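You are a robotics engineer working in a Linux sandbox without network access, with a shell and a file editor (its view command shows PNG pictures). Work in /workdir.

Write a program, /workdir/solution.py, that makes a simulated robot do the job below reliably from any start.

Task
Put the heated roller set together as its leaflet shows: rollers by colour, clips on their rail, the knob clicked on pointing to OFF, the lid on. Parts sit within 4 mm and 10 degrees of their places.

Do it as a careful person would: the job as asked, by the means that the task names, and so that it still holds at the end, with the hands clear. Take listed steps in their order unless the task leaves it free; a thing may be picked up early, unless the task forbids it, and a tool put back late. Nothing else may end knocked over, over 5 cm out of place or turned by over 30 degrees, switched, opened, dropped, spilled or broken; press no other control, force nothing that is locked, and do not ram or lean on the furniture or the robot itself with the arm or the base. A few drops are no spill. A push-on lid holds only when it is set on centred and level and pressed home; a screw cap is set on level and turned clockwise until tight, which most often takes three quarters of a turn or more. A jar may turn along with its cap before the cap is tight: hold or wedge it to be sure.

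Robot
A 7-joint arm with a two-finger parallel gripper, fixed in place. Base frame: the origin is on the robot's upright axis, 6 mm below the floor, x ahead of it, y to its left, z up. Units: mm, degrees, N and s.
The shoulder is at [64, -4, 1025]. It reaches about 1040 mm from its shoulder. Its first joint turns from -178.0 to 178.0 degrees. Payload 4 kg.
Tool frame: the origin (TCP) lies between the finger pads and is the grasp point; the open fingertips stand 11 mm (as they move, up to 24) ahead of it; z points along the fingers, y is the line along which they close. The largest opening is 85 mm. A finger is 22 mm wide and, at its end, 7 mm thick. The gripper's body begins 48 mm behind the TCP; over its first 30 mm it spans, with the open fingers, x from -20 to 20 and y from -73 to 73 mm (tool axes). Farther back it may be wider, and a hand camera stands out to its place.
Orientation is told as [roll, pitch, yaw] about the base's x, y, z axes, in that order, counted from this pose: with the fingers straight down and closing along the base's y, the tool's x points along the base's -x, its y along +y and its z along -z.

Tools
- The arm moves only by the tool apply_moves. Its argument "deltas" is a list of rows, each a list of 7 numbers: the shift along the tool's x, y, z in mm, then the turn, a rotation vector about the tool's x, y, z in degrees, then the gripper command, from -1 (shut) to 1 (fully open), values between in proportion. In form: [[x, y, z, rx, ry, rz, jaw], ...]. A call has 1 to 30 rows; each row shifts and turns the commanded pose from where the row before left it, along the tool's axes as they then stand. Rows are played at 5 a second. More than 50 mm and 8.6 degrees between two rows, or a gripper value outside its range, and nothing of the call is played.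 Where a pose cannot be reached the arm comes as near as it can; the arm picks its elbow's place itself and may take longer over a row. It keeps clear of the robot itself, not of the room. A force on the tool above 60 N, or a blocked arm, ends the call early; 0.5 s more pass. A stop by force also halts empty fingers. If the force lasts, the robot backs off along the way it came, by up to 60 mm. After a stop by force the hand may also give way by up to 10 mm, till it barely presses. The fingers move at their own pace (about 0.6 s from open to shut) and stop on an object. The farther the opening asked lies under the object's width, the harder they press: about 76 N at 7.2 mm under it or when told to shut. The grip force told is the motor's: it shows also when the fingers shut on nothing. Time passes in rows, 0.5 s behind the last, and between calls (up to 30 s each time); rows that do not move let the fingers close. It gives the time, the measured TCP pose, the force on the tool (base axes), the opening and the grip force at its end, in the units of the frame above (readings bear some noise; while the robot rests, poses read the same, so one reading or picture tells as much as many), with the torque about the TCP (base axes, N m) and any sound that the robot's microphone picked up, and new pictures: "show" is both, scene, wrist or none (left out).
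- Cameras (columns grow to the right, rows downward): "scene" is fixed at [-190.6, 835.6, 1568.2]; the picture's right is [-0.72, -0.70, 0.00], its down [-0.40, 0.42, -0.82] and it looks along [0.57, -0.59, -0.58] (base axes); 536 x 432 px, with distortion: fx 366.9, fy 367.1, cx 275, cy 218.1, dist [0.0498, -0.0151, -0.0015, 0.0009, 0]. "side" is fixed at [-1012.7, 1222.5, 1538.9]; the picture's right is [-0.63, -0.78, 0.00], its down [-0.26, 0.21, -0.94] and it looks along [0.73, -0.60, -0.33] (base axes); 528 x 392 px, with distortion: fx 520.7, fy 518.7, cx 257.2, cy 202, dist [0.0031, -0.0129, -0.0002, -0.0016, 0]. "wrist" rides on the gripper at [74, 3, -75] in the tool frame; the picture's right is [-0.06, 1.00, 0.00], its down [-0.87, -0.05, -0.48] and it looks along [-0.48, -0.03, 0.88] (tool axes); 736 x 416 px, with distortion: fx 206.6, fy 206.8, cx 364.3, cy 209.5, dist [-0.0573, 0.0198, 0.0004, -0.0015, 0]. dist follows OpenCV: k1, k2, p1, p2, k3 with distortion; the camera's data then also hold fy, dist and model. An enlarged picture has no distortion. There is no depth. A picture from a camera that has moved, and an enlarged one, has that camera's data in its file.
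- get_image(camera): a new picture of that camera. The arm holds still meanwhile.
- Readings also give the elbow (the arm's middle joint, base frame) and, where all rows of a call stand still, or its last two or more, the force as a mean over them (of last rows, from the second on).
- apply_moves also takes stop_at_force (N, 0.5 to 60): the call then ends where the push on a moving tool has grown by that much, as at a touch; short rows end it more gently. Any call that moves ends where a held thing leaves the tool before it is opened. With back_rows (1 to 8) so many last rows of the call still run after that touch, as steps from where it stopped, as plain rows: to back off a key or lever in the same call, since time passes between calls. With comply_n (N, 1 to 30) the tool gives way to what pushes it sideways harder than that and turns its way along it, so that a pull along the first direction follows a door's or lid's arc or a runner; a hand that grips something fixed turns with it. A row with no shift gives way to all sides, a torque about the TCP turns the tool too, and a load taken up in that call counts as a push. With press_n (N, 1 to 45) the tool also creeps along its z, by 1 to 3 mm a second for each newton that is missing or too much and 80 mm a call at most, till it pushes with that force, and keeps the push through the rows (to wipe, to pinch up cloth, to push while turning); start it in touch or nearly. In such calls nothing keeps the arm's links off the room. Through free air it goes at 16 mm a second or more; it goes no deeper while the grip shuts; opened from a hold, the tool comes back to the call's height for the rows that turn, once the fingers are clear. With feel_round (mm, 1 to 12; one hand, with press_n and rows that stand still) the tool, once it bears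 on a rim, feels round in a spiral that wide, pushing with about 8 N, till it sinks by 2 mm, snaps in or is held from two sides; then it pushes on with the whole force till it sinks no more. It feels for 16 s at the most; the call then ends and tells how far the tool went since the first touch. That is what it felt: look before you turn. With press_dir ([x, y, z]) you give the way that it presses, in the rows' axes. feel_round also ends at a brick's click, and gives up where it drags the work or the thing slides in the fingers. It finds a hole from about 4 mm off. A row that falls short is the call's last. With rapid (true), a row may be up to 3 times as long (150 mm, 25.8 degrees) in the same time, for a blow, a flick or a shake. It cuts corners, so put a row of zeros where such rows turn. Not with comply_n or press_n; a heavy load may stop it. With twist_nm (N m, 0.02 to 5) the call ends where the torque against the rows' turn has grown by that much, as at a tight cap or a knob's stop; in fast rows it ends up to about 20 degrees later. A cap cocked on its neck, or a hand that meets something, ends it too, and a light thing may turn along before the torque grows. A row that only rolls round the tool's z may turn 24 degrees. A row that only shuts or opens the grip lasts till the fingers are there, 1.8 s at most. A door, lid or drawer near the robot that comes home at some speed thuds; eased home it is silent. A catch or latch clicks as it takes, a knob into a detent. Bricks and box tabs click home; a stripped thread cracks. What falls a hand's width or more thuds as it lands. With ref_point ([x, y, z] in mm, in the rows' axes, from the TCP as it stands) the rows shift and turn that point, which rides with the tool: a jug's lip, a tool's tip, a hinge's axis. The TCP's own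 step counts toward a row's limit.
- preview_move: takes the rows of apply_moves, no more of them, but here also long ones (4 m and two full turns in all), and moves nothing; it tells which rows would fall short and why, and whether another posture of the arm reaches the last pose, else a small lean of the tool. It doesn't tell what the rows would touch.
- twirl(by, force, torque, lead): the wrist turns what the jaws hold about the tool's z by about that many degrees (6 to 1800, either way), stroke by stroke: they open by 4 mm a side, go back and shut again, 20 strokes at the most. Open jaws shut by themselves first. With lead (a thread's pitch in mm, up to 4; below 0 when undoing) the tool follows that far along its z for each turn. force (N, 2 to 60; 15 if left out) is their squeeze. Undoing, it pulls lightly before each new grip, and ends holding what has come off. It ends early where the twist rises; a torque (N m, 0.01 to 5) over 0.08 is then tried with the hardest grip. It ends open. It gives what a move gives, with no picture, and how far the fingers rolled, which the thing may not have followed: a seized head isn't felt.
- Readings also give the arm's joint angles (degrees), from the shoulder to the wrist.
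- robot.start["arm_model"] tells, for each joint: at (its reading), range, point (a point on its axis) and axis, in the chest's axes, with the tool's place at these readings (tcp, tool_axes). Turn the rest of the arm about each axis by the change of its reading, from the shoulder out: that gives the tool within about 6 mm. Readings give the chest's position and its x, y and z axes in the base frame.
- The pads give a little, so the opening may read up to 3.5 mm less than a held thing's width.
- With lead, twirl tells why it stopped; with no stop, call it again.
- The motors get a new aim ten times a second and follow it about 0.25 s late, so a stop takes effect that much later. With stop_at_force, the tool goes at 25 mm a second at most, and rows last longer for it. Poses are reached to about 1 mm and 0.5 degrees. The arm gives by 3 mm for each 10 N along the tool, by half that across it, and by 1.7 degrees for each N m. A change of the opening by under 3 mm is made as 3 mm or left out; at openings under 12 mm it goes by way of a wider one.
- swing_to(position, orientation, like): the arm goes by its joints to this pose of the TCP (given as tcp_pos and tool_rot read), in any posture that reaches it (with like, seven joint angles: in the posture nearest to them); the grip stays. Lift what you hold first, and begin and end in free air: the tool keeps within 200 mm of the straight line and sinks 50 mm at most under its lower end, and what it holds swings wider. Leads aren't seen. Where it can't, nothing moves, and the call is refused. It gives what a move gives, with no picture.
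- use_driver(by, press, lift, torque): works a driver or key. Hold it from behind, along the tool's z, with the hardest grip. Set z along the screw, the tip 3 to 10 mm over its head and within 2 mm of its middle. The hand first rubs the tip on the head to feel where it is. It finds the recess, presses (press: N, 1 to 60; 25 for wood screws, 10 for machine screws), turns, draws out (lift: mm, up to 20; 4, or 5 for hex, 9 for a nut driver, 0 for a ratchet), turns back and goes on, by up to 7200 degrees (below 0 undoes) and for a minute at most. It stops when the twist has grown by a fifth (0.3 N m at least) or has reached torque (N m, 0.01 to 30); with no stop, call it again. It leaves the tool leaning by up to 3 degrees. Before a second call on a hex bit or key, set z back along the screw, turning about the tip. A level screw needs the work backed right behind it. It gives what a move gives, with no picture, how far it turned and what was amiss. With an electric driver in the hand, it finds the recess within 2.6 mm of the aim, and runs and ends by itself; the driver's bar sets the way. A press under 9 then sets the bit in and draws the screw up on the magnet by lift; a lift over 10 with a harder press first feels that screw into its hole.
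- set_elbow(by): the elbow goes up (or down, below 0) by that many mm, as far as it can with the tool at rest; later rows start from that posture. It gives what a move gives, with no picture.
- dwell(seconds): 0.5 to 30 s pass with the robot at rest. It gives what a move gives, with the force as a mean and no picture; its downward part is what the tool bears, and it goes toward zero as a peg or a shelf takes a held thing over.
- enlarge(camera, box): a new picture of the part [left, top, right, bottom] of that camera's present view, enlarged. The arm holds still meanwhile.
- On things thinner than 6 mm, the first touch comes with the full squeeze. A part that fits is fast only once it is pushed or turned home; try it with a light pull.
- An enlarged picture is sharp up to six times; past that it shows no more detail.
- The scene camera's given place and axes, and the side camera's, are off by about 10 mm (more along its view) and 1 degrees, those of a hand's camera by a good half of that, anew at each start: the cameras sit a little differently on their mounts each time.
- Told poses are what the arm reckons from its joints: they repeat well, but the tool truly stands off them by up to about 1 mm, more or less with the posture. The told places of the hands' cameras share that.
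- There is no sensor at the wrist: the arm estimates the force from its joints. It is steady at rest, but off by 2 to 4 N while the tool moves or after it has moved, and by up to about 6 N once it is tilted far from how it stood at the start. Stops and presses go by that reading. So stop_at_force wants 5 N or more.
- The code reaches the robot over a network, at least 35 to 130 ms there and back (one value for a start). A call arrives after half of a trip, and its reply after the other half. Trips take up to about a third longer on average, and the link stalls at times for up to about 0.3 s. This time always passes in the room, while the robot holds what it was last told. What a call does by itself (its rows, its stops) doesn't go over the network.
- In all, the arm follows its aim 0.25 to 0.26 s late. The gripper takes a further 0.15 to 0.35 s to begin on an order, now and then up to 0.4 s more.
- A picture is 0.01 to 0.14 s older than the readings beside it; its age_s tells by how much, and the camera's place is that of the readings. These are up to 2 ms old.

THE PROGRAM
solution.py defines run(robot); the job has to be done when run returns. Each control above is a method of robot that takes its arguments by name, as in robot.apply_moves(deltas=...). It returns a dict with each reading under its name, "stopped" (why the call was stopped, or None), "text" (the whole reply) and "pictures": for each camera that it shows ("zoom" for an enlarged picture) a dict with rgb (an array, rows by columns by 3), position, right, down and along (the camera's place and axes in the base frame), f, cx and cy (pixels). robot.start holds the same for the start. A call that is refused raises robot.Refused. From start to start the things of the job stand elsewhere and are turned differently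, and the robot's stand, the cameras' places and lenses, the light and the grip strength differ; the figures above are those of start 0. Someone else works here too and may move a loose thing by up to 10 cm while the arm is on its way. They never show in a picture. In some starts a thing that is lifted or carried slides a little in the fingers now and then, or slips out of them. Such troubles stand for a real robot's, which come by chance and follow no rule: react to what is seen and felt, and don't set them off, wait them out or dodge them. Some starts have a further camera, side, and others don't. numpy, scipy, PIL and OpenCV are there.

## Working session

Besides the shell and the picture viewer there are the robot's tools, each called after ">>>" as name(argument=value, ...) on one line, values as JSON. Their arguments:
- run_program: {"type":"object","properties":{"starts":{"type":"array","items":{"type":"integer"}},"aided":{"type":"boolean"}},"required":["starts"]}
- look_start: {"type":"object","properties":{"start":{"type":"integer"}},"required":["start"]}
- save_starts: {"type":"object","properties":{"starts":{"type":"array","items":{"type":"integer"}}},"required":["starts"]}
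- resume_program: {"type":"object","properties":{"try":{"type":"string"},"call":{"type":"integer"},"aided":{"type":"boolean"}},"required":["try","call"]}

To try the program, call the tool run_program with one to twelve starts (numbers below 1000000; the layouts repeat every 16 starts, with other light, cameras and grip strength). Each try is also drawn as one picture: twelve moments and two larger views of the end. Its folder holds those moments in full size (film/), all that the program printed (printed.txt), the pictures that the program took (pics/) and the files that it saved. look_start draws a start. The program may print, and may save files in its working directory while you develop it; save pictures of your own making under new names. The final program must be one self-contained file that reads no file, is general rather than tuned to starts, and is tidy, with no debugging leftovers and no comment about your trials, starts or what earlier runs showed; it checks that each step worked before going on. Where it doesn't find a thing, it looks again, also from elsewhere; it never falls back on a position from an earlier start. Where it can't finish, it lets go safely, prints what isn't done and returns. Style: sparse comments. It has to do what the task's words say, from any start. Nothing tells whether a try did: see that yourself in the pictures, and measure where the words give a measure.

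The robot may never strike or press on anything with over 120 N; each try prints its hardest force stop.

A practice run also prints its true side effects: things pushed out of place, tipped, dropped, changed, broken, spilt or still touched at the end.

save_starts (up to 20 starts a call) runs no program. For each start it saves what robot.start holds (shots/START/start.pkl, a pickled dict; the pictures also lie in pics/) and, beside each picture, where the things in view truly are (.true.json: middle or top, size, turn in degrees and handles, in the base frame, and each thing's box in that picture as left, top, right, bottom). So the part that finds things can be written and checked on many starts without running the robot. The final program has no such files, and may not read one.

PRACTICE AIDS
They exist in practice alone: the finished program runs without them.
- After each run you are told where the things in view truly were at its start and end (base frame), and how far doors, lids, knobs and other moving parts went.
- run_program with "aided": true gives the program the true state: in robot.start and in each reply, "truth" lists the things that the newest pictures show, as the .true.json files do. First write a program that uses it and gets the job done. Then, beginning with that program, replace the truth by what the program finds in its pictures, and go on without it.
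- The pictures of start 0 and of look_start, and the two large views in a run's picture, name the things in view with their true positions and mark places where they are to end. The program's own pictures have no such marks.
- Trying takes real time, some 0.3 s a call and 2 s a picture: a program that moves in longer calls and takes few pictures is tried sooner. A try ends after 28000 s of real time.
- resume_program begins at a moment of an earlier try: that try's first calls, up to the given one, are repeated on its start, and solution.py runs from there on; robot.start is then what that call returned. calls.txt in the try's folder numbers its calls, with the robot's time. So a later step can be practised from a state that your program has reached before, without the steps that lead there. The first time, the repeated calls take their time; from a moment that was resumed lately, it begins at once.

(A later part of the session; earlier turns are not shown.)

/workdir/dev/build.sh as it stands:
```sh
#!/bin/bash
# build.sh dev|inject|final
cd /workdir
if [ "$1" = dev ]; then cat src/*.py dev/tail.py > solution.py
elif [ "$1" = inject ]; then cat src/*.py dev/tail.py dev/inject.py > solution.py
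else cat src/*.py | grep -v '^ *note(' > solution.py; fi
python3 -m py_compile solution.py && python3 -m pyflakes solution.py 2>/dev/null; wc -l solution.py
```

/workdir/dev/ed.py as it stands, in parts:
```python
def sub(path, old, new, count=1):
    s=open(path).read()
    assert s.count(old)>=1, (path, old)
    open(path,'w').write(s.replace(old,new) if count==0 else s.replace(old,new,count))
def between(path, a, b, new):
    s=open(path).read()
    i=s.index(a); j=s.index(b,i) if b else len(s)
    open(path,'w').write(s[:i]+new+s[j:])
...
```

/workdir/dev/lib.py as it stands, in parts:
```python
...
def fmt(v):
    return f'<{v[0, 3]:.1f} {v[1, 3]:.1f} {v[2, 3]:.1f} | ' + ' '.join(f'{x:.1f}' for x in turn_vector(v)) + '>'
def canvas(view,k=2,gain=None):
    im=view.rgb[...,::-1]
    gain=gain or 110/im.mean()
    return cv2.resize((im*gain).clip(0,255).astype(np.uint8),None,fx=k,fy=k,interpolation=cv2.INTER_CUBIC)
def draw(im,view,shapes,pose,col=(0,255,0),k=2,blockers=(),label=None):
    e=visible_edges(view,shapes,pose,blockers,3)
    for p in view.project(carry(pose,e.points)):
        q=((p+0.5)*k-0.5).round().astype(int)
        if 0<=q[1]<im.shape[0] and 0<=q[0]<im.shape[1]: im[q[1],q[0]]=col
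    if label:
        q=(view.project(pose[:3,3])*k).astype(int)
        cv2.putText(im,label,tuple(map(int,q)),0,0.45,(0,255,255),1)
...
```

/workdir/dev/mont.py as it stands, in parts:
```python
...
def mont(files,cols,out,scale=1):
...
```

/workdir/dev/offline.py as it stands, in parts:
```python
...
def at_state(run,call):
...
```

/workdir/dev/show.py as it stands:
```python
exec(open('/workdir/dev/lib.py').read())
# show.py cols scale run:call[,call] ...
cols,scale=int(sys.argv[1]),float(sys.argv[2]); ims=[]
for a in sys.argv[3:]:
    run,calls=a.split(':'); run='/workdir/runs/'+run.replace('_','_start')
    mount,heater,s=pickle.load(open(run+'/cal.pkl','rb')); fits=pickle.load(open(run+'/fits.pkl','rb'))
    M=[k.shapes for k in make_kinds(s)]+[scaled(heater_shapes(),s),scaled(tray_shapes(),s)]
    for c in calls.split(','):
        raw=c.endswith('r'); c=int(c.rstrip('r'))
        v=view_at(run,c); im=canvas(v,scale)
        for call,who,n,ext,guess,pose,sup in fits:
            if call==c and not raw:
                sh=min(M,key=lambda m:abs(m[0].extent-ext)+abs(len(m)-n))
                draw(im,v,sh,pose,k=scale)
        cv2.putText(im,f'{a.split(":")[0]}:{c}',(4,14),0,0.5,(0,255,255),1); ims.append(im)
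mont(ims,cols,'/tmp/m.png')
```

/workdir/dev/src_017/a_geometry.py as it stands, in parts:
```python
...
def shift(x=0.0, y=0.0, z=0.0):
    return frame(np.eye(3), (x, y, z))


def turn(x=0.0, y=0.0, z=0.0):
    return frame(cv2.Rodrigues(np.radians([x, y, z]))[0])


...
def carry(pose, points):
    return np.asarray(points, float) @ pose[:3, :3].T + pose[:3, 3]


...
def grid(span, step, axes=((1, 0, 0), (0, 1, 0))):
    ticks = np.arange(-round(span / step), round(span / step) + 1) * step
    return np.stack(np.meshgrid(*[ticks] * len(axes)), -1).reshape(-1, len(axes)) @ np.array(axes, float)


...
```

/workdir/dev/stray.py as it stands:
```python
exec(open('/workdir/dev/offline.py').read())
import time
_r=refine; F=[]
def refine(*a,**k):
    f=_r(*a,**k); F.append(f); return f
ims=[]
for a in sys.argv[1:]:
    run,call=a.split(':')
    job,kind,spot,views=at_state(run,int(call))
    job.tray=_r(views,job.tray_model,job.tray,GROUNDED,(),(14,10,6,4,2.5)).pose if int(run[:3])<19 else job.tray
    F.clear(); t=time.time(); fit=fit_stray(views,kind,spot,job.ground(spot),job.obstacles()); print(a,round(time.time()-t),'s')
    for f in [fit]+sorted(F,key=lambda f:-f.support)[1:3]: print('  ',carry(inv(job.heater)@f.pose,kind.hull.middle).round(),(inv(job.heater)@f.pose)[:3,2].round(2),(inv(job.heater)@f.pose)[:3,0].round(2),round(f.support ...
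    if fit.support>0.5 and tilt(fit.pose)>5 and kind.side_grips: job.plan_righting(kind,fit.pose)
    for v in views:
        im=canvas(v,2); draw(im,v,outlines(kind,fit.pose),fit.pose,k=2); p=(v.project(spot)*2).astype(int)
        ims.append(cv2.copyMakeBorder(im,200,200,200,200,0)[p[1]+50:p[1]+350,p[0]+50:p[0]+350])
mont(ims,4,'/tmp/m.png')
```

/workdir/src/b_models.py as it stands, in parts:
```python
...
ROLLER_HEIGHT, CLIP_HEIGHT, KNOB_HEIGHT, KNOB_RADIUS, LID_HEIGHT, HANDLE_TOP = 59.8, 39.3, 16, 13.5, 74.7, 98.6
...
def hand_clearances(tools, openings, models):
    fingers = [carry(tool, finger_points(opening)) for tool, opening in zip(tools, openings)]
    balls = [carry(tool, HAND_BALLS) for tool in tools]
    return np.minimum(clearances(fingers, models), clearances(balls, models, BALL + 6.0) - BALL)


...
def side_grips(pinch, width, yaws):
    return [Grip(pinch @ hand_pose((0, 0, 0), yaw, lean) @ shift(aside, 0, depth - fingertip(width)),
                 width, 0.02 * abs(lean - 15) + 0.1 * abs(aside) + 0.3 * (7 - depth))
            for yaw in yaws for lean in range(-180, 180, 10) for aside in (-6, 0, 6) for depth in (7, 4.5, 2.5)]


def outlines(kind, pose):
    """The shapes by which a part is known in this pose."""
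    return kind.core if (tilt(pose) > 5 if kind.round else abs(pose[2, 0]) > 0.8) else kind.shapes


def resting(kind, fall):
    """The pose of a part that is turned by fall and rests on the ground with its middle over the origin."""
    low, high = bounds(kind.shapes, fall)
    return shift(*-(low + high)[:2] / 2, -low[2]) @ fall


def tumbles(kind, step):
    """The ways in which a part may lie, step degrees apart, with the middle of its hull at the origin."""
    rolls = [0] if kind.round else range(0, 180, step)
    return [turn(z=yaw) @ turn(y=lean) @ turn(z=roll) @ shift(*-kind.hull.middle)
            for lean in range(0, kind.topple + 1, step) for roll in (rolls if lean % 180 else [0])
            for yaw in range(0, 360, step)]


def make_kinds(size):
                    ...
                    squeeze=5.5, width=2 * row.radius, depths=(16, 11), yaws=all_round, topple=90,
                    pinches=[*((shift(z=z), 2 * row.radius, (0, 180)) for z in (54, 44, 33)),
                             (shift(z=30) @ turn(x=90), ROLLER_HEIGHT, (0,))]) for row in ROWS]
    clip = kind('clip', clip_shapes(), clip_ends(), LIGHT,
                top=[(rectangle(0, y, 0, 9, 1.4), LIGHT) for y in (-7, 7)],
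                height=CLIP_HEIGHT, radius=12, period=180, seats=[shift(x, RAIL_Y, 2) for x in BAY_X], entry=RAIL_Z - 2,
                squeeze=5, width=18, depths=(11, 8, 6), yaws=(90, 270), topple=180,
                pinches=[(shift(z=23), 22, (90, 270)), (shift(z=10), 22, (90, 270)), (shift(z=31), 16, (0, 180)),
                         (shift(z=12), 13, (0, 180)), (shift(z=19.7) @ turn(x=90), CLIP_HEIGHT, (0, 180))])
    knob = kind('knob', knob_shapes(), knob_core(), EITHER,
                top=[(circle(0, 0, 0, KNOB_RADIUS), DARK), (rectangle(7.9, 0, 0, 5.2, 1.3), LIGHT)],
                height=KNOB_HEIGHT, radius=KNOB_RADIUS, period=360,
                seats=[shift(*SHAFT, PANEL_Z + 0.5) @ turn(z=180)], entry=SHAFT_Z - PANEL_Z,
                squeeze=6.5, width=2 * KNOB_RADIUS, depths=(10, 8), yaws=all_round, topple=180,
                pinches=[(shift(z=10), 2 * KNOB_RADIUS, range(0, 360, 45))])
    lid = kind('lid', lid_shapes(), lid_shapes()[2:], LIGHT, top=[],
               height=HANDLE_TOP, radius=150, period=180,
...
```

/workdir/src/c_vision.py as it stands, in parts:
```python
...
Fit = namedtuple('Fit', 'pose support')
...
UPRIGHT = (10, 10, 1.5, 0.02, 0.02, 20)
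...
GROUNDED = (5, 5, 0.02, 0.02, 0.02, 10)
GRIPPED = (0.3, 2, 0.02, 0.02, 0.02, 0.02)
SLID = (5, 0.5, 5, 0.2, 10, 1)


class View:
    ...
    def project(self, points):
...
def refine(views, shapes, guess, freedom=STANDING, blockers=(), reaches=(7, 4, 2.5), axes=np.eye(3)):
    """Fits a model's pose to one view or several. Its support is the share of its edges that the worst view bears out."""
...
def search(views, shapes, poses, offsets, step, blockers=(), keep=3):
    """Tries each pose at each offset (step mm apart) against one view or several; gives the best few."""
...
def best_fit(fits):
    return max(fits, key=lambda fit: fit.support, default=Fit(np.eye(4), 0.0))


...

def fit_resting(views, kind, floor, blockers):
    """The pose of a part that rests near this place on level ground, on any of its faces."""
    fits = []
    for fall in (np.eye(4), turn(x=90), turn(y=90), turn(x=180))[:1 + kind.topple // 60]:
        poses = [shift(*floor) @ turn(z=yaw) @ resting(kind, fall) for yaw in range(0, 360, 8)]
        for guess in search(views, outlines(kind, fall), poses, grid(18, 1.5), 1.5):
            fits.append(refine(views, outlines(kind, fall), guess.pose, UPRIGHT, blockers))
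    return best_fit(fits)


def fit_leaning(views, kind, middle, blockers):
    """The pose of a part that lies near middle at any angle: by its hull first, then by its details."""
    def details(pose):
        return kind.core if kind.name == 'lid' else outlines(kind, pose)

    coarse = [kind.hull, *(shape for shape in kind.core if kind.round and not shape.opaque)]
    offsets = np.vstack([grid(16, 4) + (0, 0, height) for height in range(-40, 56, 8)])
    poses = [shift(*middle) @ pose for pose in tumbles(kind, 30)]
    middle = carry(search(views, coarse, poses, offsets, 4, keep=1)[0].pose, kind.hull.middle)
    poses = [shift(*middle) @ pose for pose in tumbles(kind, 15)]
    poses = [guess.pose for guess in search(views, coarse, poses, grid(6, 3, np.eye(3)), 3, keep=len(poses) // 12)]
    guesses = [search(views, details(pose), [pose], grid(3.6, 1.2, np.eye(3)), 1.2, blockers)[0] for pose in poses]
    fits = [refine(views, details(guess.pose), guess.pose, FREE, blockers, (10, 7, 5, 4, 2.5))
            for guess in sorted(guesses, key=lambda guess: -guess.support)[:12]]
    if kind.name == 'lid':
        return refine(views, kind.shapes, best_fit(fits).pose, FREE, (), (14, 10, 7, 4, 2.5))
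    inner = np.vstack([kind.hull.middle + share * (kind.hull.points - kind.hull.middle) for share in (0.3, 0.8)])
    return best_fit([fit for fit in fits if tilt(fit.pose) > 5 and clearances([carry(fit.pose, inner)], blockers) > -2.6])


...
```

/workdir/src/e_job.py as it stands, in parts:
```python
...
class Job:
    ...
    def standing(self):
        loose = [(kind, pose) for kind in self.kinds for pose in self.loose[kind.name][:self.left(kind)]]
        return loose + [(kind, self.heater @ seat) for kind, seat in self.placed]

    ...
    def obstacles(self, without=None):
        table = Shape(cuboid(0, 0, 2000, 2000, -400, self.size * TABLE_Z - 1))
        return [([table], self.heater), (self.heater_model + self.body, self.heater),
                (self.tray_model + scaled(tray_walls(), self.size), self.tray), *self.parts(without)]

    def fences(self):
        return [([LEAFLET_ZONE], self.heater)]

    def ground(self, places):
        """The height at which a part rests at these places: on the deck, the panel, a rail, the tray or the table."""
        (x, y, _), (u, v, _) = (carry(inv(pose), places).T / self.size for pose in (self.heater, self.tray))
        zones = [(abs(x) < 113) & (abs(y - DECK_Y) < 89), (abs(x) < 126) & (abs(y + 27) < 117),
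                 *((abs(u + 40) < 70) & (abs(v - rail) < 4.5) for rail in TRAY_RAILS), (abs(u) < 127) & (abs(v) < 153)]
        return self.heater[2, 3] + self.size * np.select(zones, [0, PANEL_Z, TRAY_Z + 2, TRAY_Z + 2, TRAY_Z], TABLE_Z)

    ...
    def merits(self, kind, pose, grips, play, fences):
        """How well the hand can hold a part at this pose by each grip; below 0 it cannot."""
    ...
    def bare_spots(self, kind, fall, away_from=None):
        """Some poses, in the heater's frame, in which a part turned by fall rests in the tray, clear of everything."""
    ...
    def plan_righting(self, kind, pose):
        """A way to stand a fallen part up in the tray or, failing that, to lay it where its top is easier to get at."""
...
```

```bash
cd /workdir && cat > /tmp/k.py <<'E'
exec(open('/workdir/dev/offline.py').read())
job,kind,spot,views=at_state('017_25',375)
floor=(*spot[:2],job.ground(spot)); ims=[]
for fall in (np.eye(4), turn(x=180)):
    poses = [shift(*floor) @ turn(z=yaw) @ resting(kind, fall) for yaw in range(0, 360, 8)]
    for guess in search(views, outlines(kind, fall), poses, grid(18, 1.5), 1.5):
        f=refine(views, outlines(kind, fall), guess.pose, UPRIGHT, job.obstacles())
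        print(fmt(inv(job.heater)@guess.pose),round(guess.support,2),fmt(inv(job.heater)@f.pose),round(f.support,2),[round(refine(v,outlines(kind,fall),f.pose,GROUNDED,job.obstacles()).support,2) for v in views])
    for v in views:
        im=canvas(v,3); draw(im,v,outlines(kind,f.pose),f.pose,k=3); p=(v.project(spot)*3).astype(int)
        ims.append(cv2.copyMakeBorder(im,200,200,200,200,0)[p[1]+20:p[1]+380,p[0]+20:p[0]+380])
mont(ims,4,'/tmp/m.png')
job,kind,spot,views=at_state('018_3',289)
job.tray=refine(views,job.tray_model,job.tray,GROUNDED,(),(14,10,6,4,2.5)).pose
fit=fit_resting(views,kind,(*spot[:2],job.ground(spot)),job.obstacles())
print(fmt(inv(job.tray)@fit.pose),fit.support, job.size)
for pose in [fit.pose, fit.pose@turn(z=180)]:
  for play in (8,5,3.5):
    m=job.merits(kind,pose,kind.side_grips,play,job.fences())
    o=np.argsort(-m)[:3]
    print(play,[(round(m[i],1),round(kind.side_grips[i].width),fmt(kind.side_grips[i].pose)) for i in o])
print(len(job.bare_spots(kind,np.eye(4))),len(job.bare_spots(kind,turn(x=90))),len(job.bare_spots(kind,turn(y=90))))
print(job.plan_righting(kind,fit.pose))
E
python3 /tmp/k.py 2>&1 | cut -c1-300
```

```text
<69.8 -125.4 -8.5 | 0.0 0.0 177.3> 0.57 <69.4 -124.4 -7.9 | 0.0 0.0 178.2> 0.47 [np.float64(0.93), np.float64(0.65)]
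<69.8 -125.4 -8.5 | 0.0 0.0 169.3> 0.55 <69.5 -124.4 -7.9 | 0.0 0.0 178.2> 0.46 [np.float64(0.93), np.float64(0.65)]
<69.9 -123.3 -8.5 | -0.0 -0.0 -166.7> 0.52 <69.7 -124.2 -8.3 | 0.0 -0.0 -173.8> 0.48 [np.float64(0.85), np.float64(0.62)]
<68.8 -124.3 8.1 | 69.4 -166.1 -0.0> 0.53 <69.1 -124.4 8.7 | -63.3 168.5 0.0> 0.49 [np.float64(0.45), np.float64(0.56)]
<69.9 -123.3 8.1 | 136.5 117.3 0.0> 0.53 <69.6 -124.4 8.5 | -139.1 -114.3 -0.0> 0.5 [np.float64(0.48), np.float64(0.53)]
<68.8 -124.3 8.1 | 109.2 143.1 0.0> 0.53 <69.1 -124.5 8.7 | -109.4 -142.9 -0.0> 0.5 [np.float64(0.45), np.float64(0.53)]
<-39.0 -130.9 13.0 | -123.1 8.7 123.1> 0.6774193548387096 0.9155672280506706
8 [(np.float64(-1.2), 36, '<-21.0 2.4 18.0 | -73.7 61.9 -61.9>'), (np.float64(-1.3), 36, '<-15.9 -5.5 18.0 | -83.7 39.0 -39.0>'), (np.float64(-1.4), 36, '<-19.2 -0.6 18.0 | -77.6 54.3 -54.3>')]
5 [(np.float64(-1.4), 36, '<-15.9 -5.5 18.0 | -83.7 39.0 -39.0>'), (np.float64(-1.4), 36, '<-20.2 -0.0 18.0 | -69.3 69.3 -69.3>'), (np.float64(-1.4), 36, '<-19.2 -0.6 18.0 | -77.6 54.3 -54.3>')]
3.5 [(np.float64(-1.1), 36, '<-21.0 2.4 18.0 | -73.7 61.9 -61.9>'), (np.float64(-1.1), 36, '<-21.1 -1.3 18.0 | -77.6 54.3 -54.3>'), (np.float64(-1.2), 36, '<-16.6 -2.7 18.0 | -80.9 46.7 -46.7>')]
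8 [(np.float64(-1.2), 36, '<21.0 -2.4 18.0 | -64.3 -76.6 76.6>'), (np.float64(-1.3), 36, '<15.9 5.5 18.0 | -45.5 -97.5 97.5>'), (np.float64(-1.4), 36, '<19.2 0.6 18.0 | -58.6 -83.7 83.7>')]
5 [(np.float64(-1.4), 36, '<15.9 5.5 18.0 | -45.5 -97.5 97.5>'), (np.float64(-1.4), 36, '<20.2 -0.0 18.0 | -69.3 -69.3 69.3>'), (np.float64(-1.4), 36, '<19.2 0.6 18.0 | -58.6 -83.7 83.7>')]
3.5 [(np.float64(-1.1), 36, '<21.0 -2.4 18.0 | -64.3 -76.6 76.6>'), (np.float64(-1.1), 36, '<21.1 1.3 18.0 | -58.6 -83.7 83.7>'), (np.float64(-1.2), 36, '<16.6 2.7 18.0 | -52.4 -90.7 90.7>')]
150 150 150
None
```

View /tmp/m.png

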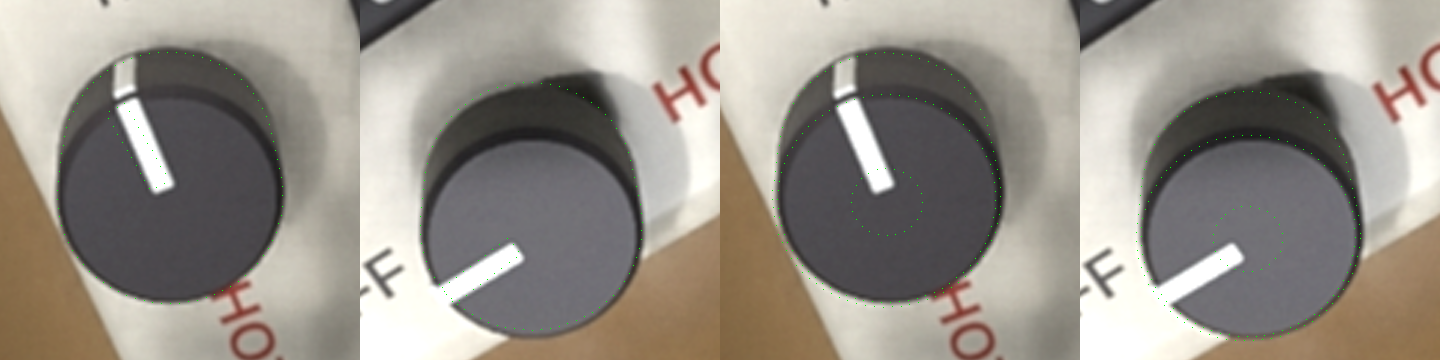

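```bash
cd /workdir && cat > /tmp/e.py <<'E'
exec(open('/workdir/dev/ed.py').read())
between(C,'def fit_resting(','def fit_leaning(','''def fit_jointly(views, shapes, guess, freedom, blockers, reaches=(7, 4, 2.5)):
    """Fits to several views at once, then lets each judge the pose with a little play for its camera."""
    pose = refine(views, shapes, guess, freedom, blockers, reaches).pose
    return Fit(pose, min(refine(view, shapes, pose, CAMERA_PLAY, blockers, (2.5,)).support for view in views))


def fit_resting(views, kind, floor, blockers):
    """The pose of a part that rests near this place on level ground, on any of its faces."""
    fits = []
    for fall in (np.eye(4), turn(x=90), turn(y=90), turn(x=180))[:1 + kind.topple // 60]:
        poses = [shift(*floor) @ turn(z=yaw) @ resting(kind, fall) for yaw in range(0, 360, 8)]
        for guess in search(views, outlines(kind, fall), poses, grid(18, 1.5), 1.5):
            fits.append(fit_jointly(views, outlines(kind, fall), guess.pose, UPRIGHT, blockers))
    return best_fit(fits)


''')
sub(C,"fits = [refine(views, details(guess.pose)","fits = [fit_jointly(views, details(guess.pose)")
sub(C,"SLID = (5, 0.5, 5, 0.2, 10, 1)\n","SLID = (5, 0.5, 5, 0.2, 10, 1)\nCAMERA_PLAY = (0.3, 0.3, 0.3, 0.02, 0.02, 0.02)\n")
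sub(B,"""(shift(z=12), 13, (0, 180)), (shift(z=19.7) @ turn(x=90), CLIP_HEIGHT, (0, 180))])""",
"""(shift(z=12), 13, (0, 180)), *((shift(x, 0, 19.7) @ turn(x=90), CLIP_HEIGHT, (0, 180)) for x in (0, 6))])""")
E
python3 /tmp/e.py; cat dev/ed.py; grep -n "def fit_leaning" -B3 src/c_vision.py; for r in runs/01[5-8]*; do [ -f $r/states.pkl ] && { echo $r; grep 'EVENT stray' $r/notes.txt | head -12; }; done
```

```text
def sub(path, old, new, count=1):
    s=open(path).read()
    assert s.count(old)>=1, (path, old)
    open(path,'w').write(s.replace(old,new) if count==0 else s.replace(old,new,count))
def between(path, a, b, new):
    s=open(path).read()
    i=s.index(a); j=s.index(b,i) if b else len(s)
    open(path,'w').write(s[:i]+new+s[j:])
A,B,C,D,E_='/workdir/src/a_geometry.py','/workdir/src/b_models.py','/workdir/src/c_vision.py','/workdir/src/d_arm.py','/workdir/src/e_job.py'
383-    return best_fit(fits)
384-
385-
386:def fit_leaning(views, kind, middle, blockers):
runs/015_start18
[61] EVENT stray purple roller [207.0, -501.0, -671.0] 0 0.00
[65] EVENT stray purple roller [195.0, -3.0, -23.0] 89 0.85
[90] EVENT stray purple roller [178.0, 24.0, -23.0] 91 0.81
[116] EVENT stray purple roller [178.0, 24.0, -23.0] 89 0.85
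[142] EVENT stray purple roller [180.0, 23.0, -23.0] 90 0.75
[160] EVENT stray purple roller [180.0, 24.0, -22.0] 89 0.78
[179] EVENT stray purple roller [180.0, 24.0, -22.0] 91 0.91
[197] EVENT stray purple roller [180.0, 24.0, -22.0] 91 0.66
[215] EVENT stray purple roller [180.0, 24.0, -22.0] 90 0.88
[233] EVENT stray purple roller [180.0, 23.0, -23.0] 90 0.95
runs/016_start27
[206] EVENT stray teal roller [370.0, 101.0, -28.0] 81 0.63
[223] EVENT stray teal roller [371.0, 101.0, -29.0] 88 0.93
runs/017_start25
[375] EVENT stray knob [69.0, -124.0, 1.0] 0 0.58
[425] EVENT stray lid [-279.0, -30.0, 38.0] 0 0.98
runs/018_start3
[289] EVENT stray clip [71.0, -586.0, -705.0] 0 0.00
[293] EVENT stray clip [157.0, -261.0, -30.0] 9 0.31
[297] EVENT stray clip [71.0, -586.0, -705.0] 0 0.00
[301] EVENT stray clip [249.0, -254.0, -19.0] 100 0.23
[305] EVENT stray clip [71.0, -586.0, -705.0] 0 0.00
[349] EVENT stray clip [70.0, -586.0, -705.0] 0 0.00
[353] EVENT stray clip [70.0, -586.0, -705.0] 0 0.00
[357] EVENT stray clip [70.0, -586.0, -705.0] 0 0.00
[361] EVENT stray clip [112.0, -264.0, -28.0] 15 0.25
[365] EVENT stray clip [174.0, -102.0, -0.0] 46 0.21
[422] EVENT stray clip [70.0, -585.0, -705.0] 0 0.00
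[426] EVENT stray clip [70.0, -585.0, -705.0] 0 0.00
```

```bash
cd /workdir && sed -i 's/for f in \[fit\]+sorted(F,key=lambda f:-f.support)\[1:3\]/for f in [fit]/' dev/stray.py && (OMP_NUM_THREADS=1 timeout 560 python3 dev/stray.py 018_3:293 018_3:297 018_3:301 018_3:305 018_3:353 018_3:357 018_3:361 018_3:365 018_3:422 015_18:61 > /tmp/o1 2>&1 & OMP_NUM_THREADS=1 timeout 560 python3 dev/stray.py 018_3:289 018_3:349 017_25:375 017_25:425 016_27:206 016_27:223 015_18:65 015_18:197 > /tmp/o2 2>&1; wait); cut -c1-200 /tmp/o1 /tmp/o2
```

```text
018_3:293 36 s
   [ 195. -267.  -25.] [-0.  0.  1.] [-0.96 -0.27 -0.  ] 0.23
018_3:297 29 s
   [135. -71. -25.] [-0. -0. -1.] [-0.  1. -0.] 0.29
018_3:301 36 s
   [ 231. -260.  -24.] [-0. -0.  1.] [-0.6 -0.8 -0. ] 0.23
018_3:305 33 s
   [ 114. -114.   10.] [0. 0. 1.] [ 0.1   0.99 -0.  ] 0.22
018_3:353 29 s
   [130. -26. -34.] [ 0.05 -1.    0.  ] [-0. -0. -1.] 0.23
018_3:357 29 s
   [145. -76. -35.] [-1.   -0.02 -0.  ] [ 0.02 -1.    0.  ] 0.25
018_3:361 30 s
   [ 131. -257.  -25.] [-0.  0. -1.] [ 1.    0.05 -0.  ] 0.21
018_3:365 37 s
   [ 142. -108.  -22.] [ 0. -0.  1.] [0.02 1.   0.  ] 0.29
018_3:422 32 s
   [113. -95.  11.] [ 0. -0.  1.] [-0.  1.  0.] 0.26
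015_18:61 7 s
   [64. 48. 16.] [0.98 0.21 0.  ] [-0.21  0.98 -0.  ] 0.16
018_3:289 8 s
   [ 197. -141.  -30.] [-0.99  0.15 -0.  ] [ 0.  0. -1.] 0.85
018_3:349 8 s
   [ 197. -141.  -29.] [-0.98  0.19 -0.  ] [ 0.  0. -1.] 0.79
017_25:375 10 s
   [  70. -124.    0.] [-0.  0. -1.] [0.19 0.98 0.  ] 0.51
plan False <-6.0 0.0 -6.6 | 0.0 0.0 0.0> 4.50 -99.00 -99.00 -inf <273.3 -4.7 -41.8 | 0.0 0.0 101.3>
plan False <0.0 17.8 -2.9 | 54.3 54.3 -77.6> 4.45 1.66 5.00 -1.46 <380.4 -102.9 -28.4 | 59.4 -82.8 -82.8>
017_25:425 2 s
   [-279.  -30.   38.] [-0.  0.  1.] [-1.   -0.09  0.  ] 0.98
016_27:206 3 s
   [371. 100. -29.] [ 1.   -0.02  0.  ] [0.02 1.   0.  ] 0.72
plan False <-11.4 0.0 54.5 | 0.0 160.0 0.0> 1.30 3.14 5.00 3.47 <351.9 45.7 -38.7 | 0.0 0.0 -9.7>
016_27:223 3 s
   [371. 100. -29.] [-1.    0.03 -0.  ] [-0.03 -1.   -0.  ] 0.94
plan False <13.7 -0.0 52.3 | -173.9 0.0 46.6> 1.50 3.34 5.00 3.51 <301.9 -14.9 -38.7 | 0.0 0.0 20.3>
015_18:65 4 s
   [195.  -3. -23.] [-0.98 -0.18 -0.  ] [ 0.18 -0.98 -0.  ] 0.84
plan False <-13.1 0.0 36.5 | 0.0 70.0 0.0> 3.10 -0.25 -99.00 -inf <177.7 75.9 -37.3 | -0.0 -0.0 -124.1>
plan False <-16.2 0.0 29.2 | 0.0 90.0 0.0> 2.10 5.00 5.00 4.90 <206.0 44.9 -21.5 | 93.5 49.6 -93.5>
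015_18:197 3 s
   [180.  24. -22.] [ 1.   -0.05 -0.  ] [0.05 1.   0.  ] 0.77
plan False <16.2 -0.0 57.1 | -155.9 0.0 90.0> 2.25 1.64 3.06 0.33 <297.6 37.1 -37.3 | 0.0 0.0 -4.1>
```

```bash
cd /workdir && sed -i 's/CAMERA_PLAY, blockers, (2.5,))/CAMERA_PLAY, blockers, (4, 2.5))/; s/^CAMERA_PLAY = .*/CAMERA_PLAY = (0.5, 0.5, 0.5, 0.02, 0.02, 0.02)/' src/c_vision.py && cat > /tmp/k.py <<'E'
exec(open('/workdir/dev/offline.py').read())
job,kind,spot,views=at_state('017_25',375)
floor=(*spot[:2],job.ground(spot)); ims=[]
for fall in (np.eye(4), turn(x=180)):
    poses = [shift(*floor) @ turn(z=yaw) @ resting(kind, fall) for yaw in range(0, 360, 8)]
    for guess in search(views, outlines(kind, fall), poses, grid(18, 1.5), 1.5)[:2]:
        f=fit_jointly(views, outlines(kind, fall), guess.pose, UPRIGHT, job.obstacles())
        print(fmt(inv(job.heater)@f.pose),round(f.support,2),[(fmt(inv(f.pose)@g.pose),round(g.support,2)) for g in [refine(v,outlines(kind,fall),f.pose,GROUNDED,job.obstacles()) for v in views]])
job,kind,spot,views=at_state('018_3',289)
job.tray=refine(views,job.tray_model,job.tray,GROUNDED,(),(14,10,6,4,2.5)).pose
fit=fit_resting(views,kind,(*spot[:2],job.ground(spot)),job.obstacles())
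print(fmt(inv(job.tray)@fit.pose),fit.support, job.size)
for pose in [fit.pose, fit.pose@turn(z=180)]:
  for play in (8,):
    m=job.merits(kind,pose,kind.side_grips,play,job.fences())
    o=np.argsort(-m)[:3]
    for i in o:
        g=kind.side_grips[i]
        print(play,round(m[i],1),round(g.width),fmt(inv(job.tray)@pose@g.pose),[round(float(hand_clearances([pose@g.pose],[g.width+8],[ob])[0]),1) for ob in job.obstacles(pose)])
print([(k.name,fmt(inv(job.tray)@p)) for k,p in job.standing()[:3]])
E
python3 /tmp/k.py 2>&1 | cut -c1-300
```

```text
<69.4 -124.4 -7.9 | 0.0 0.0 178.2> 0.71 [('<0.4 -0.4 0.0 | -0.0 -0.0 2.5>', np.float64(0.93)), ('<0.1 0.8 0.0 | -0.0 0.0 1.3>', np.float64(0.65))]
<69.5 -124.4 -7.9 | 0.0 0.0 178.2> 0.65 [('<0.4 -0.4 0.0 | -0.0 -0.0 2.4>', np.float64(0.93)), ('<0.2 0.9 0.0 | -0.0 0.0 1.2>', np.float64(0.65))]
<69.1 -124.4 8.7 | -63.3 168.5 0.0> 0.49 [('<-0.0 0.8 -0.0 | -0.0 0.0 0.3>', np.float64(0.45)), ('<0.0 -0.3 -0.0 | -0.0 -0.0 0.4>', np.float64(0.56))]
<69.6 -124.4 8.5 | -139.1 -114.3 -0.0> 0.48 [('<0.3 -0.8 -0.0 | 0.0 0.0 -0.3>', np.float64(0.48)), ('<-0.3 0.0 -0.0 | -0.0 0.0 0.1>', np.float64(0.53))]
<-39.0 -130.9 13.0 | -123.1 8.7 123.1> 0.8518518518518519 0.9155672280506706
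8 -1.2 36 <-57.2 -130.7 34.0 | 130.7 113.5 -11.4> [6.0, 6.0, -0.4, 6.0, -1.2, 6.0, 6.0, 6.0, 6.0, 6.0, 6.0, 6.0, 6.0, 6.0, 6.0, 6.0, 6.0, 6.0, 6.0, 6.0, 6.0, 6.0]
8 -1.3 36 <-56.1 -122.9 28.9 | 112.2 97.4 -40.8> [6.0, 6.0, -1.1, 6.0, -1.3, 6.0, 6.0, 6.0, 6.0, 6.0, 6.0, 6.0, 6.0, 6.0, 6.0, 6.0, 6.0, 6.0, 6.0, 6.0, 6.0, 6.0]
8 -1.4 36 <-56.8 -127.7 32.2 | 124.9 108.5 -22.0> [6.0, 6.0, -0.0, 6.0, -1.4, 6.0, 6.0, 6.0, 6.0, 6.0, 6.0, 6.0, 6.0, 6.0, 6.0, 6.0, 6.0, 6.0, 6.0, 6.0, 6.0, 6.0]
8 -1.2 36 <-57.2 -130.7 34.0 | 130.7 113.5 -11.4> [6.0, 6.0, -0.4, 6.0, -1.2, 6.0, 6.0, 6.0, 6.0, 6.0, 6.0, 6.0, 6.0, 6.0, 6.0, 6.0, 6.0, 6.0, 6.0, 6.0, 6.0, 6.0]
8 -1.3 36 <-56.1 -122.9 28.9 | 112.2 97.4 -40.8> [6.0, 6.0, -1.1, 6.0, -1.3, 6.0, 6.0, 6.0, 6.0, 6.0, 6.0, 6.0, 6.0, 6.0, 6.0, 6.0, 6.0, 6.0, 6.0, 6.0, 6.0, 6.0]
8 -1.4 36 <-56.8 -127.7 32.2 | 124.9 108.5 -22.0> [6.0, 6.0, -0.0, 6.0, -1.4, 6.0, 6.0, 6.0, 6.0, 6.0, 6.0, 6.0, 6.0, 6.0, 6.0, 6.0, 6.0, 6.0, 6.0, 6.0, 6.0, 6.0]
[('clip', '<22.3 -124.1 4.0 | 0.0 0.0 177.5>'), ('clip', '<-93.8 -125.1 4.0 | -0.0 -0.0 -166.4>'), ('knob', '<59.4 -79.0 4.1 | -0.0 -0.0 -158.3>')]
```

```bash
cd /workdir && dev/build.sh inject
```

```text
1590 solution.py
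```

>>> run_program(starts=[3], aided=true)

```text
start 3: the program ran to its end; ended at 770 s after 353 calls; force stops 0; side effects: none; picture: runs/019_start3/film.png
truly, at the start (base frame, mm): roller heater middle [323.0, 463.0, 723.0], turned -42.0 degrees; large hair roller middle [579.0, 401.0, 712.0], turned -116.0 degrees; large hair roller middle [584.0, 241.0, 712.0], turned -137.0 degrees; large hair roller middle [576.0, 326.0, 712.0], turned 36.0 degrees; large hair roller middle [522.0, 425.0, 712.0], turned 80.0 degrees; medium hair roller middle [443.0, 360.0, 712.0], turned 173.0 degrees; medium hair roller middle [647.0, 293.0, 712.0], turned 160.0 degrees; medium hair roller middle [532.0, 335.0, 712.0], turned -40.0 degrees; medium hair roller middle [543.0, 278.0, 712.0], turned -125.0 degrees; small hair roller middle [621.0, 363.0, 712.0], turned 116.0 degrees; small hair roller middle [470.0, 309.0, 712.0], turned -8.0 degrees; small hair roller middle [508.0, 371.0, 712.0], turned 130.0 degrees; small hair roller middle [623.0, 263.0, 712.0], turned 137.0 degrees; roller clip middle [367.0, 273.0, 703.0], turned 150.0 degrees; roller clip middle [416.0, 228.0, 703.0], turned 125.0 degrees; roller clip middle [452.0, 194.0, 703.0], turned 134.0 degrees
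truly, at the end (base frame, mm): roller heater middle [323.0, 463.0, 723.0], turned -42.0 degrees; large hair roller middle [430.0, 465.0, 750.0], turned 138.0 degrees; large hair roller middle [354.0, 534.0, 750.0], turned 138.0 degrees; large hair roller middle [315.0, 569.0, 750.0], turned -42.0 degrees; large hair roller middle [391.0, 499.0, 750.0], turned -42.0 degrees; medium hair roller middle [284.0, 533.0, 750.0], turned 137.0 degrees; medium hair roller middle [398.0, 430.0, 750.0], turned 138.0 degrees; medium hair roller middle [322.0, 498.0, 750.0], turned -43.0 degrees; medium hair roller middle [359.0, 464.0, 750.0], turned 137.0 degrees; small hair roller middle [370.0, 400.0, 750.0], turned 137.0 degrees; small hair roller middle [294.0, 469.0, 750.0], turned 138.0 degrees; small hair roller middle [256.0, 503.0, 750.0], turned 137.0 degrees; small hair roller middle [332.0, 434.0, 750.0], turned 136.0 degrees; roller clip middle [278.0, 438.0, 743.0], turned 137.0 degrees; roller clip middle [438.0, 207.0, 702.0], turned 82.0 degrees; roller clip middle [455.0, 188.0, 703.0], turned 148.0 degrees
Stopped: the clip could not be seated.
Not done: 2 x clip, 1 x knob, 1 x lid.
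```

```bash
cd /workdir && awk -F'[][]' '$2>=268' runs/019_start3/notes.txt | grep -v 'spot' | cut -c1-210
```

```text
[268] CHECK clip <0.7 -0.5 -0.0 | -0.0 0.0 -1.6> 0.25
[270] heater <0.2 0.0 0.0 | -0.0 0.0 0.0> 0.93
[270] CHECK clip <-0.1 -0.9 -0.0 | 0.0 0.0 -0.2> 0.27
[272] heater <-0.2 0.4 0.0 | 0.0 -0.0 -0.0> 0.97
[272] CHECK clip <-1.0 -1.0 0.0 | 0.0 -0.0 0.2> 0.24
[274] found clip 0.76 0.74
[274] tray <0.1 0.3 -0.0 | -0.0 0.0 -0.0> 0.81
[276] found knob 0.74
[276] tray <1.2 -0.4 -0.0 | -0.0 -0.0 -0.1> 0.66
[278] lid <-264.2 -67.1 -42.8 | 0.0 0.0 174.2> 0.88
[284] EVENT stray clip [165.0, -268.0, -25.0] 0 0.27
[288] EVENT stray clip [105.0, -60.0, 18.0] 180 0.30
[292] EVENT stray clip [239.0, -132.0, -21.0] 180 0.29
[296] EVENT stray clip [108.0, -91.0, 2.0] 90 0.26
[300] EVENT stray clip [239.0, -253.0, -35.0] 90 0.19
[302] found clip 0.80 0.75
[302] tray <-1.3 0.3 0.0 | -0.0 -0.0 0.1> 0.81
[302] plan True <0.0 0.0 52.1 | 127.3 -127.3 -0.0> 0.75 5.00 1.00 1.46 <15.6 -73.3 1.8 | 0.0 0.0 180.0>
[304] hover <-0.1 0.0 0.0 | 0.0 -0.0 -0.0> 0.81
[304] grounded <-0.1 0.0 0.0 | 0.0 -0.0 -0.1> 0.81
[306] gripped <0.5 -0.2 -0.6 | 0.3 -0.1 -0.1> 0.01 55.70 [38.2, 47.6, -7.9, 99.9, 10.1, 33.3, -0.1]
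[307] reference <-0.4 0.8 -0.0 | -0.0 0.0 0.0> 0.68
[310] in hand <-0.6 -0.5 0.6 | -0.0 0.2 -0.0> 0.80 0.81 0.48 160 foot <0.5 0.5 -0.6 | -0.2 0.0 0.0>
[310] heater <-0.1 -0.5 -0.1 | 0.0 -0.0 0.0> 0.93
[312] entered True <0.5 -0.1 12.0 | -0.0 -0.0 -0.2> [-1.4, -0.4, 1.0]
[313] inserted True gap -0.62 <0.1 -0.3 -0.6 | -0.0 0.1 -0.2> [-1.2, -0.4, 3.2]
[316] CHECK clip <0.3 0.5 -0.1 | -0.1 0.0 -0.2> 0.67
[316] EVENT RECOVERED
[318] found clip 0.73
[318] tray <0.0 0.0 -0.0 | -0.0 -0.0 0.0> 0.84
[318] plan True <0.0 0.0 52.1 | 127.3 -127.3 -0.0> 0.75 5.00 1.00 1.46 <46.7 -73.3 1.8 | 0.0 0.0 180.0>
[320] hover <-0.1 0.0 0.4 | 0.0 -0.0 -0.0> 0.63
[320] hover again <-0.1 0.0 0.4 | 0.0 -0.0 -0.0> 0.63
[320] grounded <-0.1 0.3 0.0 | 0.0 0.0 0.3> 0.68
[321]   ! apply_moves [451.1, 193.3, 746.9] [-2.7, 1.4, -0.5] 24.40 ["stopped in row 5: the force on the tool changed by as much as was asked; the commanded pose now lies on the row's line, as far along as the 
[321] TROUBLE the fingers met something beside the clip <275.6 -139.5 23.6 | -130.8 -123.5 -0.1> 24.40
[324] found clip 0.66
[324] tray <0.2 -0.2 0.0 | -0.0 -0.0 -0.1> 0.84
[324] plan True <0.0 0.0 52.1 | 127.3 -127.3 -0.0> 0.75 0.85 1.00 0.47 <46.7 -73.3 1.8 | 0.0 0.0 180.0>
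[326] hover <-0.3 0.3 0.0 | 0.0 0.0 -0.7> 0.57
[326] hover again <-0.3 0.3 0.0 | 0.0 0.0 -0.7> 0.57
[326] grounded <-0.3 0.3 0.0 | 0.0 0.0 -0.7> 0.57
[327]   ! apply_moves [453.9, 190.7, 741.9] [-1.5, 1.9, 1.7] 24.40 ["stopped in row 5: the force on the tool changed by as much as was asked; the commanded pose now lies on the row's line, as far along as the t
[327] TROUBLE the fingers met something beside the clip <279.4 -139.5 18.6 | -116.5 -137.2 0.3> 24.40
[330] found clip 0.71
[330] tray <0.1 0.3 0.0 | -0.0 -0.0 -0.1> 0.81
[330] plan True <0.0 0.0 52.1 | 127.3 -127.3 -0.0> 0.75 0.10 1.00 -0.43 <46.7 -73.3 1.8 | 0.0 0.0 180.0>
[332] hover <-0.2 -0.2 -0.0 | 0.0 0.0 0.1> 0.65
[332] hover again <-0.2 -0.2 -0.0 | 0.0 0.0 0.1> 0.65
[332] grounded <-0.2 -0.2 0.0 | 0.0 0.0 0.2> 0.65
[333]   ! apply_moves [455.7, 189.0, 743.2] [-0.9, 0.7, 1.7] 24.40 ["stopped in row 5: the force on the tool changed by as much as was asked; the commanded pose now lies on the row's line, as far along as the t
[333] TROUBLE the fingers met something beside the clip <281.9 -139.6 19.9 | -116.0 -137.4 0.4> 24.40
[336] found clip 0.73
[336] tray <0.1 0.1 0.0 | -0.0 -0.0 -0.1> 0.80
[336] plan True <0.0 10.1 46.1 | 108.5 -108.5 32.2> 1.98 5.00 -0.23 -1.26 <46.7 -73.3 1.8 | 0.0 0.0 180.0>
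[338] hover <-0.4 0.6 0.4 | 0.0 0.0 -0.0> 0.72
[338] grounded <-0.4 0.6 0.0 | 0.0 0.0 -0.0> 0.71
[339]   ! apply_moves [451.1, 179.6, 735.5] [-2.1, 0.4, -0.8] 24.40 ["stopped in row 6: the force on the tool changed by as much as was asked; the commanded pose now lies on the row's line, as far along as the 
[339] TROUBLE the fingers met something beside the clip <284.8 -149.7 12.2 | -98.0 -116.1 -29.5> 24.40
[342] found clip 0.76
[342] tray <-0.9 -0.5 0.0 | 0.0 -0.0 0.3> 0.69
[342] plan True <0.0 10.1 46.1 | 108.5 -108.5 32.2> 1.98 0.85 -0.23 -2.09 <46.7 -73.3 1.8 | 0.0 0.0 180.0>
[344] hover <-1.2 0.1 0.2 | 0.0 0.0 0.7> 0.75
[344] grounded <-1.2 0.1 0.0 | 0.0 0.0 0.7> 0.74
[345]   ! apply_moves [451.3, 179.5, 735.5] [-2.3, 0.1, 0.1] 24.40 ["stopped in row 6: the force on the tool changed by as much as was asked; the commanded pose now lies on the row's line, as far along as the t
[345] TROUBLE the fingers met something beside the clip <285.0 -149.6 12.2 | -98.5 -116.1 -29.4> 24.40
[348] found clip 0.75
[348] tray <0.1 -0.1 0.0 | -0.0 -0.0 -0.0> 0.72
[348] plan True <0.0 10.1 46.1 | 108.5 -108.5 32.2> 1.98 0.10 -0.23 -2.24 <46.7 -73.3 1.8 | 0.0 0.0 180.0>
[350] hover <-1.3 0.1 0.2 | 0.0 0.0 -0.5> 0.75
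[350] grounded <-1.3 0.1 0.0 | 0.0 0.0 -0.5> 0.74
[351]   ! apply_moves [450.6, 179.5, 735.1] [-4.1, 1.2, 0.3] 24.40 ["stopped in row 6: the force on the tool changed by as much as was asked; the commanded pose now lies on the row's line, as far along as the t
[351] TROUBLE the fingers met something beside the clip <284.5 -150.1 11.8 | -98.4 -116.3 -29.0> 24.40
[352] EVENT GAVE UP the clip could not be seated
[353] real 959 cpu 236
```

```bash
cd /workdir && awk -F'[][]' '$2>=255 && $2<=282' runs/019_start3/notes.txt | cut -c1-170 | head -32; python3 dev/show.py 2 1 019_3:274,280,302,320
```

```text
[256] CHECK clip <0.7 -0.5 -0.1 | -0.2 -0.0 -0.0> 0.63
[258] found clip 0.80 0.78 0.76
[258] tray <0.0 -0.3 0.0 | -0.0 -0.0 0.0> 0.83
[258] plan True <0.0 0.0 52.1 | 127.3 -127.3 -0.0> 0.75 5.00 1.00 1.46 <15.6 -73.3 1.8 | 0.0 0.0 180.0>
[260] hover <-0.1 -1.2 1.2 | -0.0 0.0 0.1> 0.71
[260] grounded <-0.1 -0.6 0.0 | -0.0 0.0 -0.2> 0.49
[262] gripped <-0.3 -0.7 -0.2 | -0.1 -0.1 -0.0> 0.01 57.80 [27.0, 43.9, -8.1, 111.0, 13.1, 26.0, -9.3]
[263] reference <-0.4 -0.9 -0.0 | -0.0 0.0 0.0> 0.53
[266] EVENT INJECTED drop clip 1 14
[266] TROUBLE injected drop <226.9 -136.3 47.2 | 140.4 112.5 0.1> 11.60
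[268] CHECK clip <0.7 -0.5 -0.0 | -0.0 0.0 -1.6> 0.25
[270] heater <0.2 0.0 0.0 | -0.0 0.0 0.0> 0.93
[270] CHECK clip <-0.1 -0.9 -0.0 | 0.0 0.0 -0.2> 0.27
[272] heater <-0.2 0.4 0.0 | 0.0 -0.0 -0.0> 0.97
[272] CHECK clip <-1.0 -1.0 0.0 | 0.0 -0.0 0.2> 0.24
[274] found clip 0.76 0.74
[274] tray <0.1 0.3 -0.0 | -0.0 0.0 -0.0> 0.81
[276] found knob 0.74
[276] tray <1.2 -0.4 -0.0 | -0.0 -0.0 -0.1> 0.66
[278] lid <-264.2 -67.1 -42.8 | 0.0 0.0 174.2> 0.88
[280]   spot [297.5, 164.3, 689.8] 0.75
[280]   spot [377.5, 368.3, 689.8] 0.71
[280]   spot [429.5, 216.3, 693.92] 0.58
[280]   spot [345.5, 328.3, 724.79] 0.63
[280]   spot [349.5, 152.3, 689.8] 0.60
[280]   spot [413.5, 368.3, 693.92] 0.61
[280]   spot [369.5, 272.3, 693.92] 0.54
```

View /tmp/m.png

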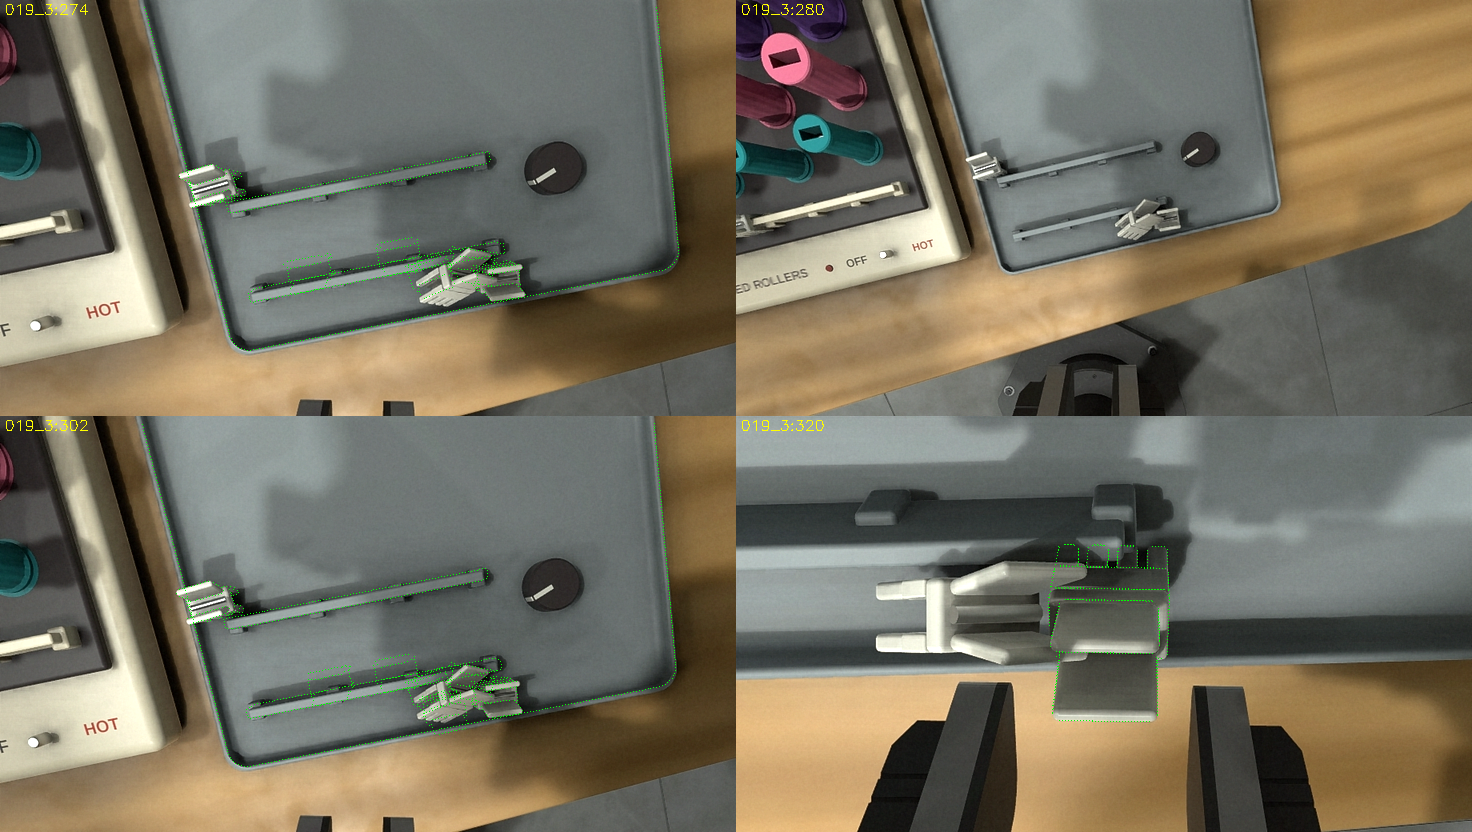

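```bash
cd /workdir && cat > /tmp/k.py <<'E'
exec(open('/workdir/dev/offline.py').read())
job,kind,spot,views=at_state('019_3',292)
blockers=job.obstacles()
middle=spot
coarse=[kind.hull]
offsets = np.vstack([grid(16, 4) + (0, 0, height) for height in range(-40, 56, 8)])
poses = [shift(*middle) @ pose for pose in tumbles(kind, 30)]
g=search(views, coarse, poses, offsets, 4, keep=5)
for f in g: print(carry(f.pose,kind.hull.middle).round(),f.pose[:3,2].round(2),round(f.support,2))
ims=[]
for v in views:
    im=canvas(v,3); draw(im,v,coarse,g[0].pose,k=3); p=(v.project(spot)*3).astype(int)
    m=cv2.resize((~v.clear).astype(np.uint8),None,fx=3,fy=3)>0; im[m]=im[m]*(1,0.7,0.7)
    ims.append(cv2.copyMakeBorder(im,300,300,300,300,0)[p[1]+50:p[1]+550,p[0]+50:p[0]+550])
mont(ims,2,'/tmp/m.png')
E
python3 /tmp/k.py 2>&1 | cut -c1-300
```

```text
[418. 228. 694.] [ 0.75 -0.43  0.5 ] 0.55
[418. 228. 694.] [-0.75  0.43 -0.5 ] 0.54
[426. 216. 678.] [-0.43  0.25 -0.87] 0.54
[418. 228. 686.] [-0.43  0.75  0.5 ] 0.53
[426. 224. 702.] [ 0.43 -0.25  0.87] 0.51
```

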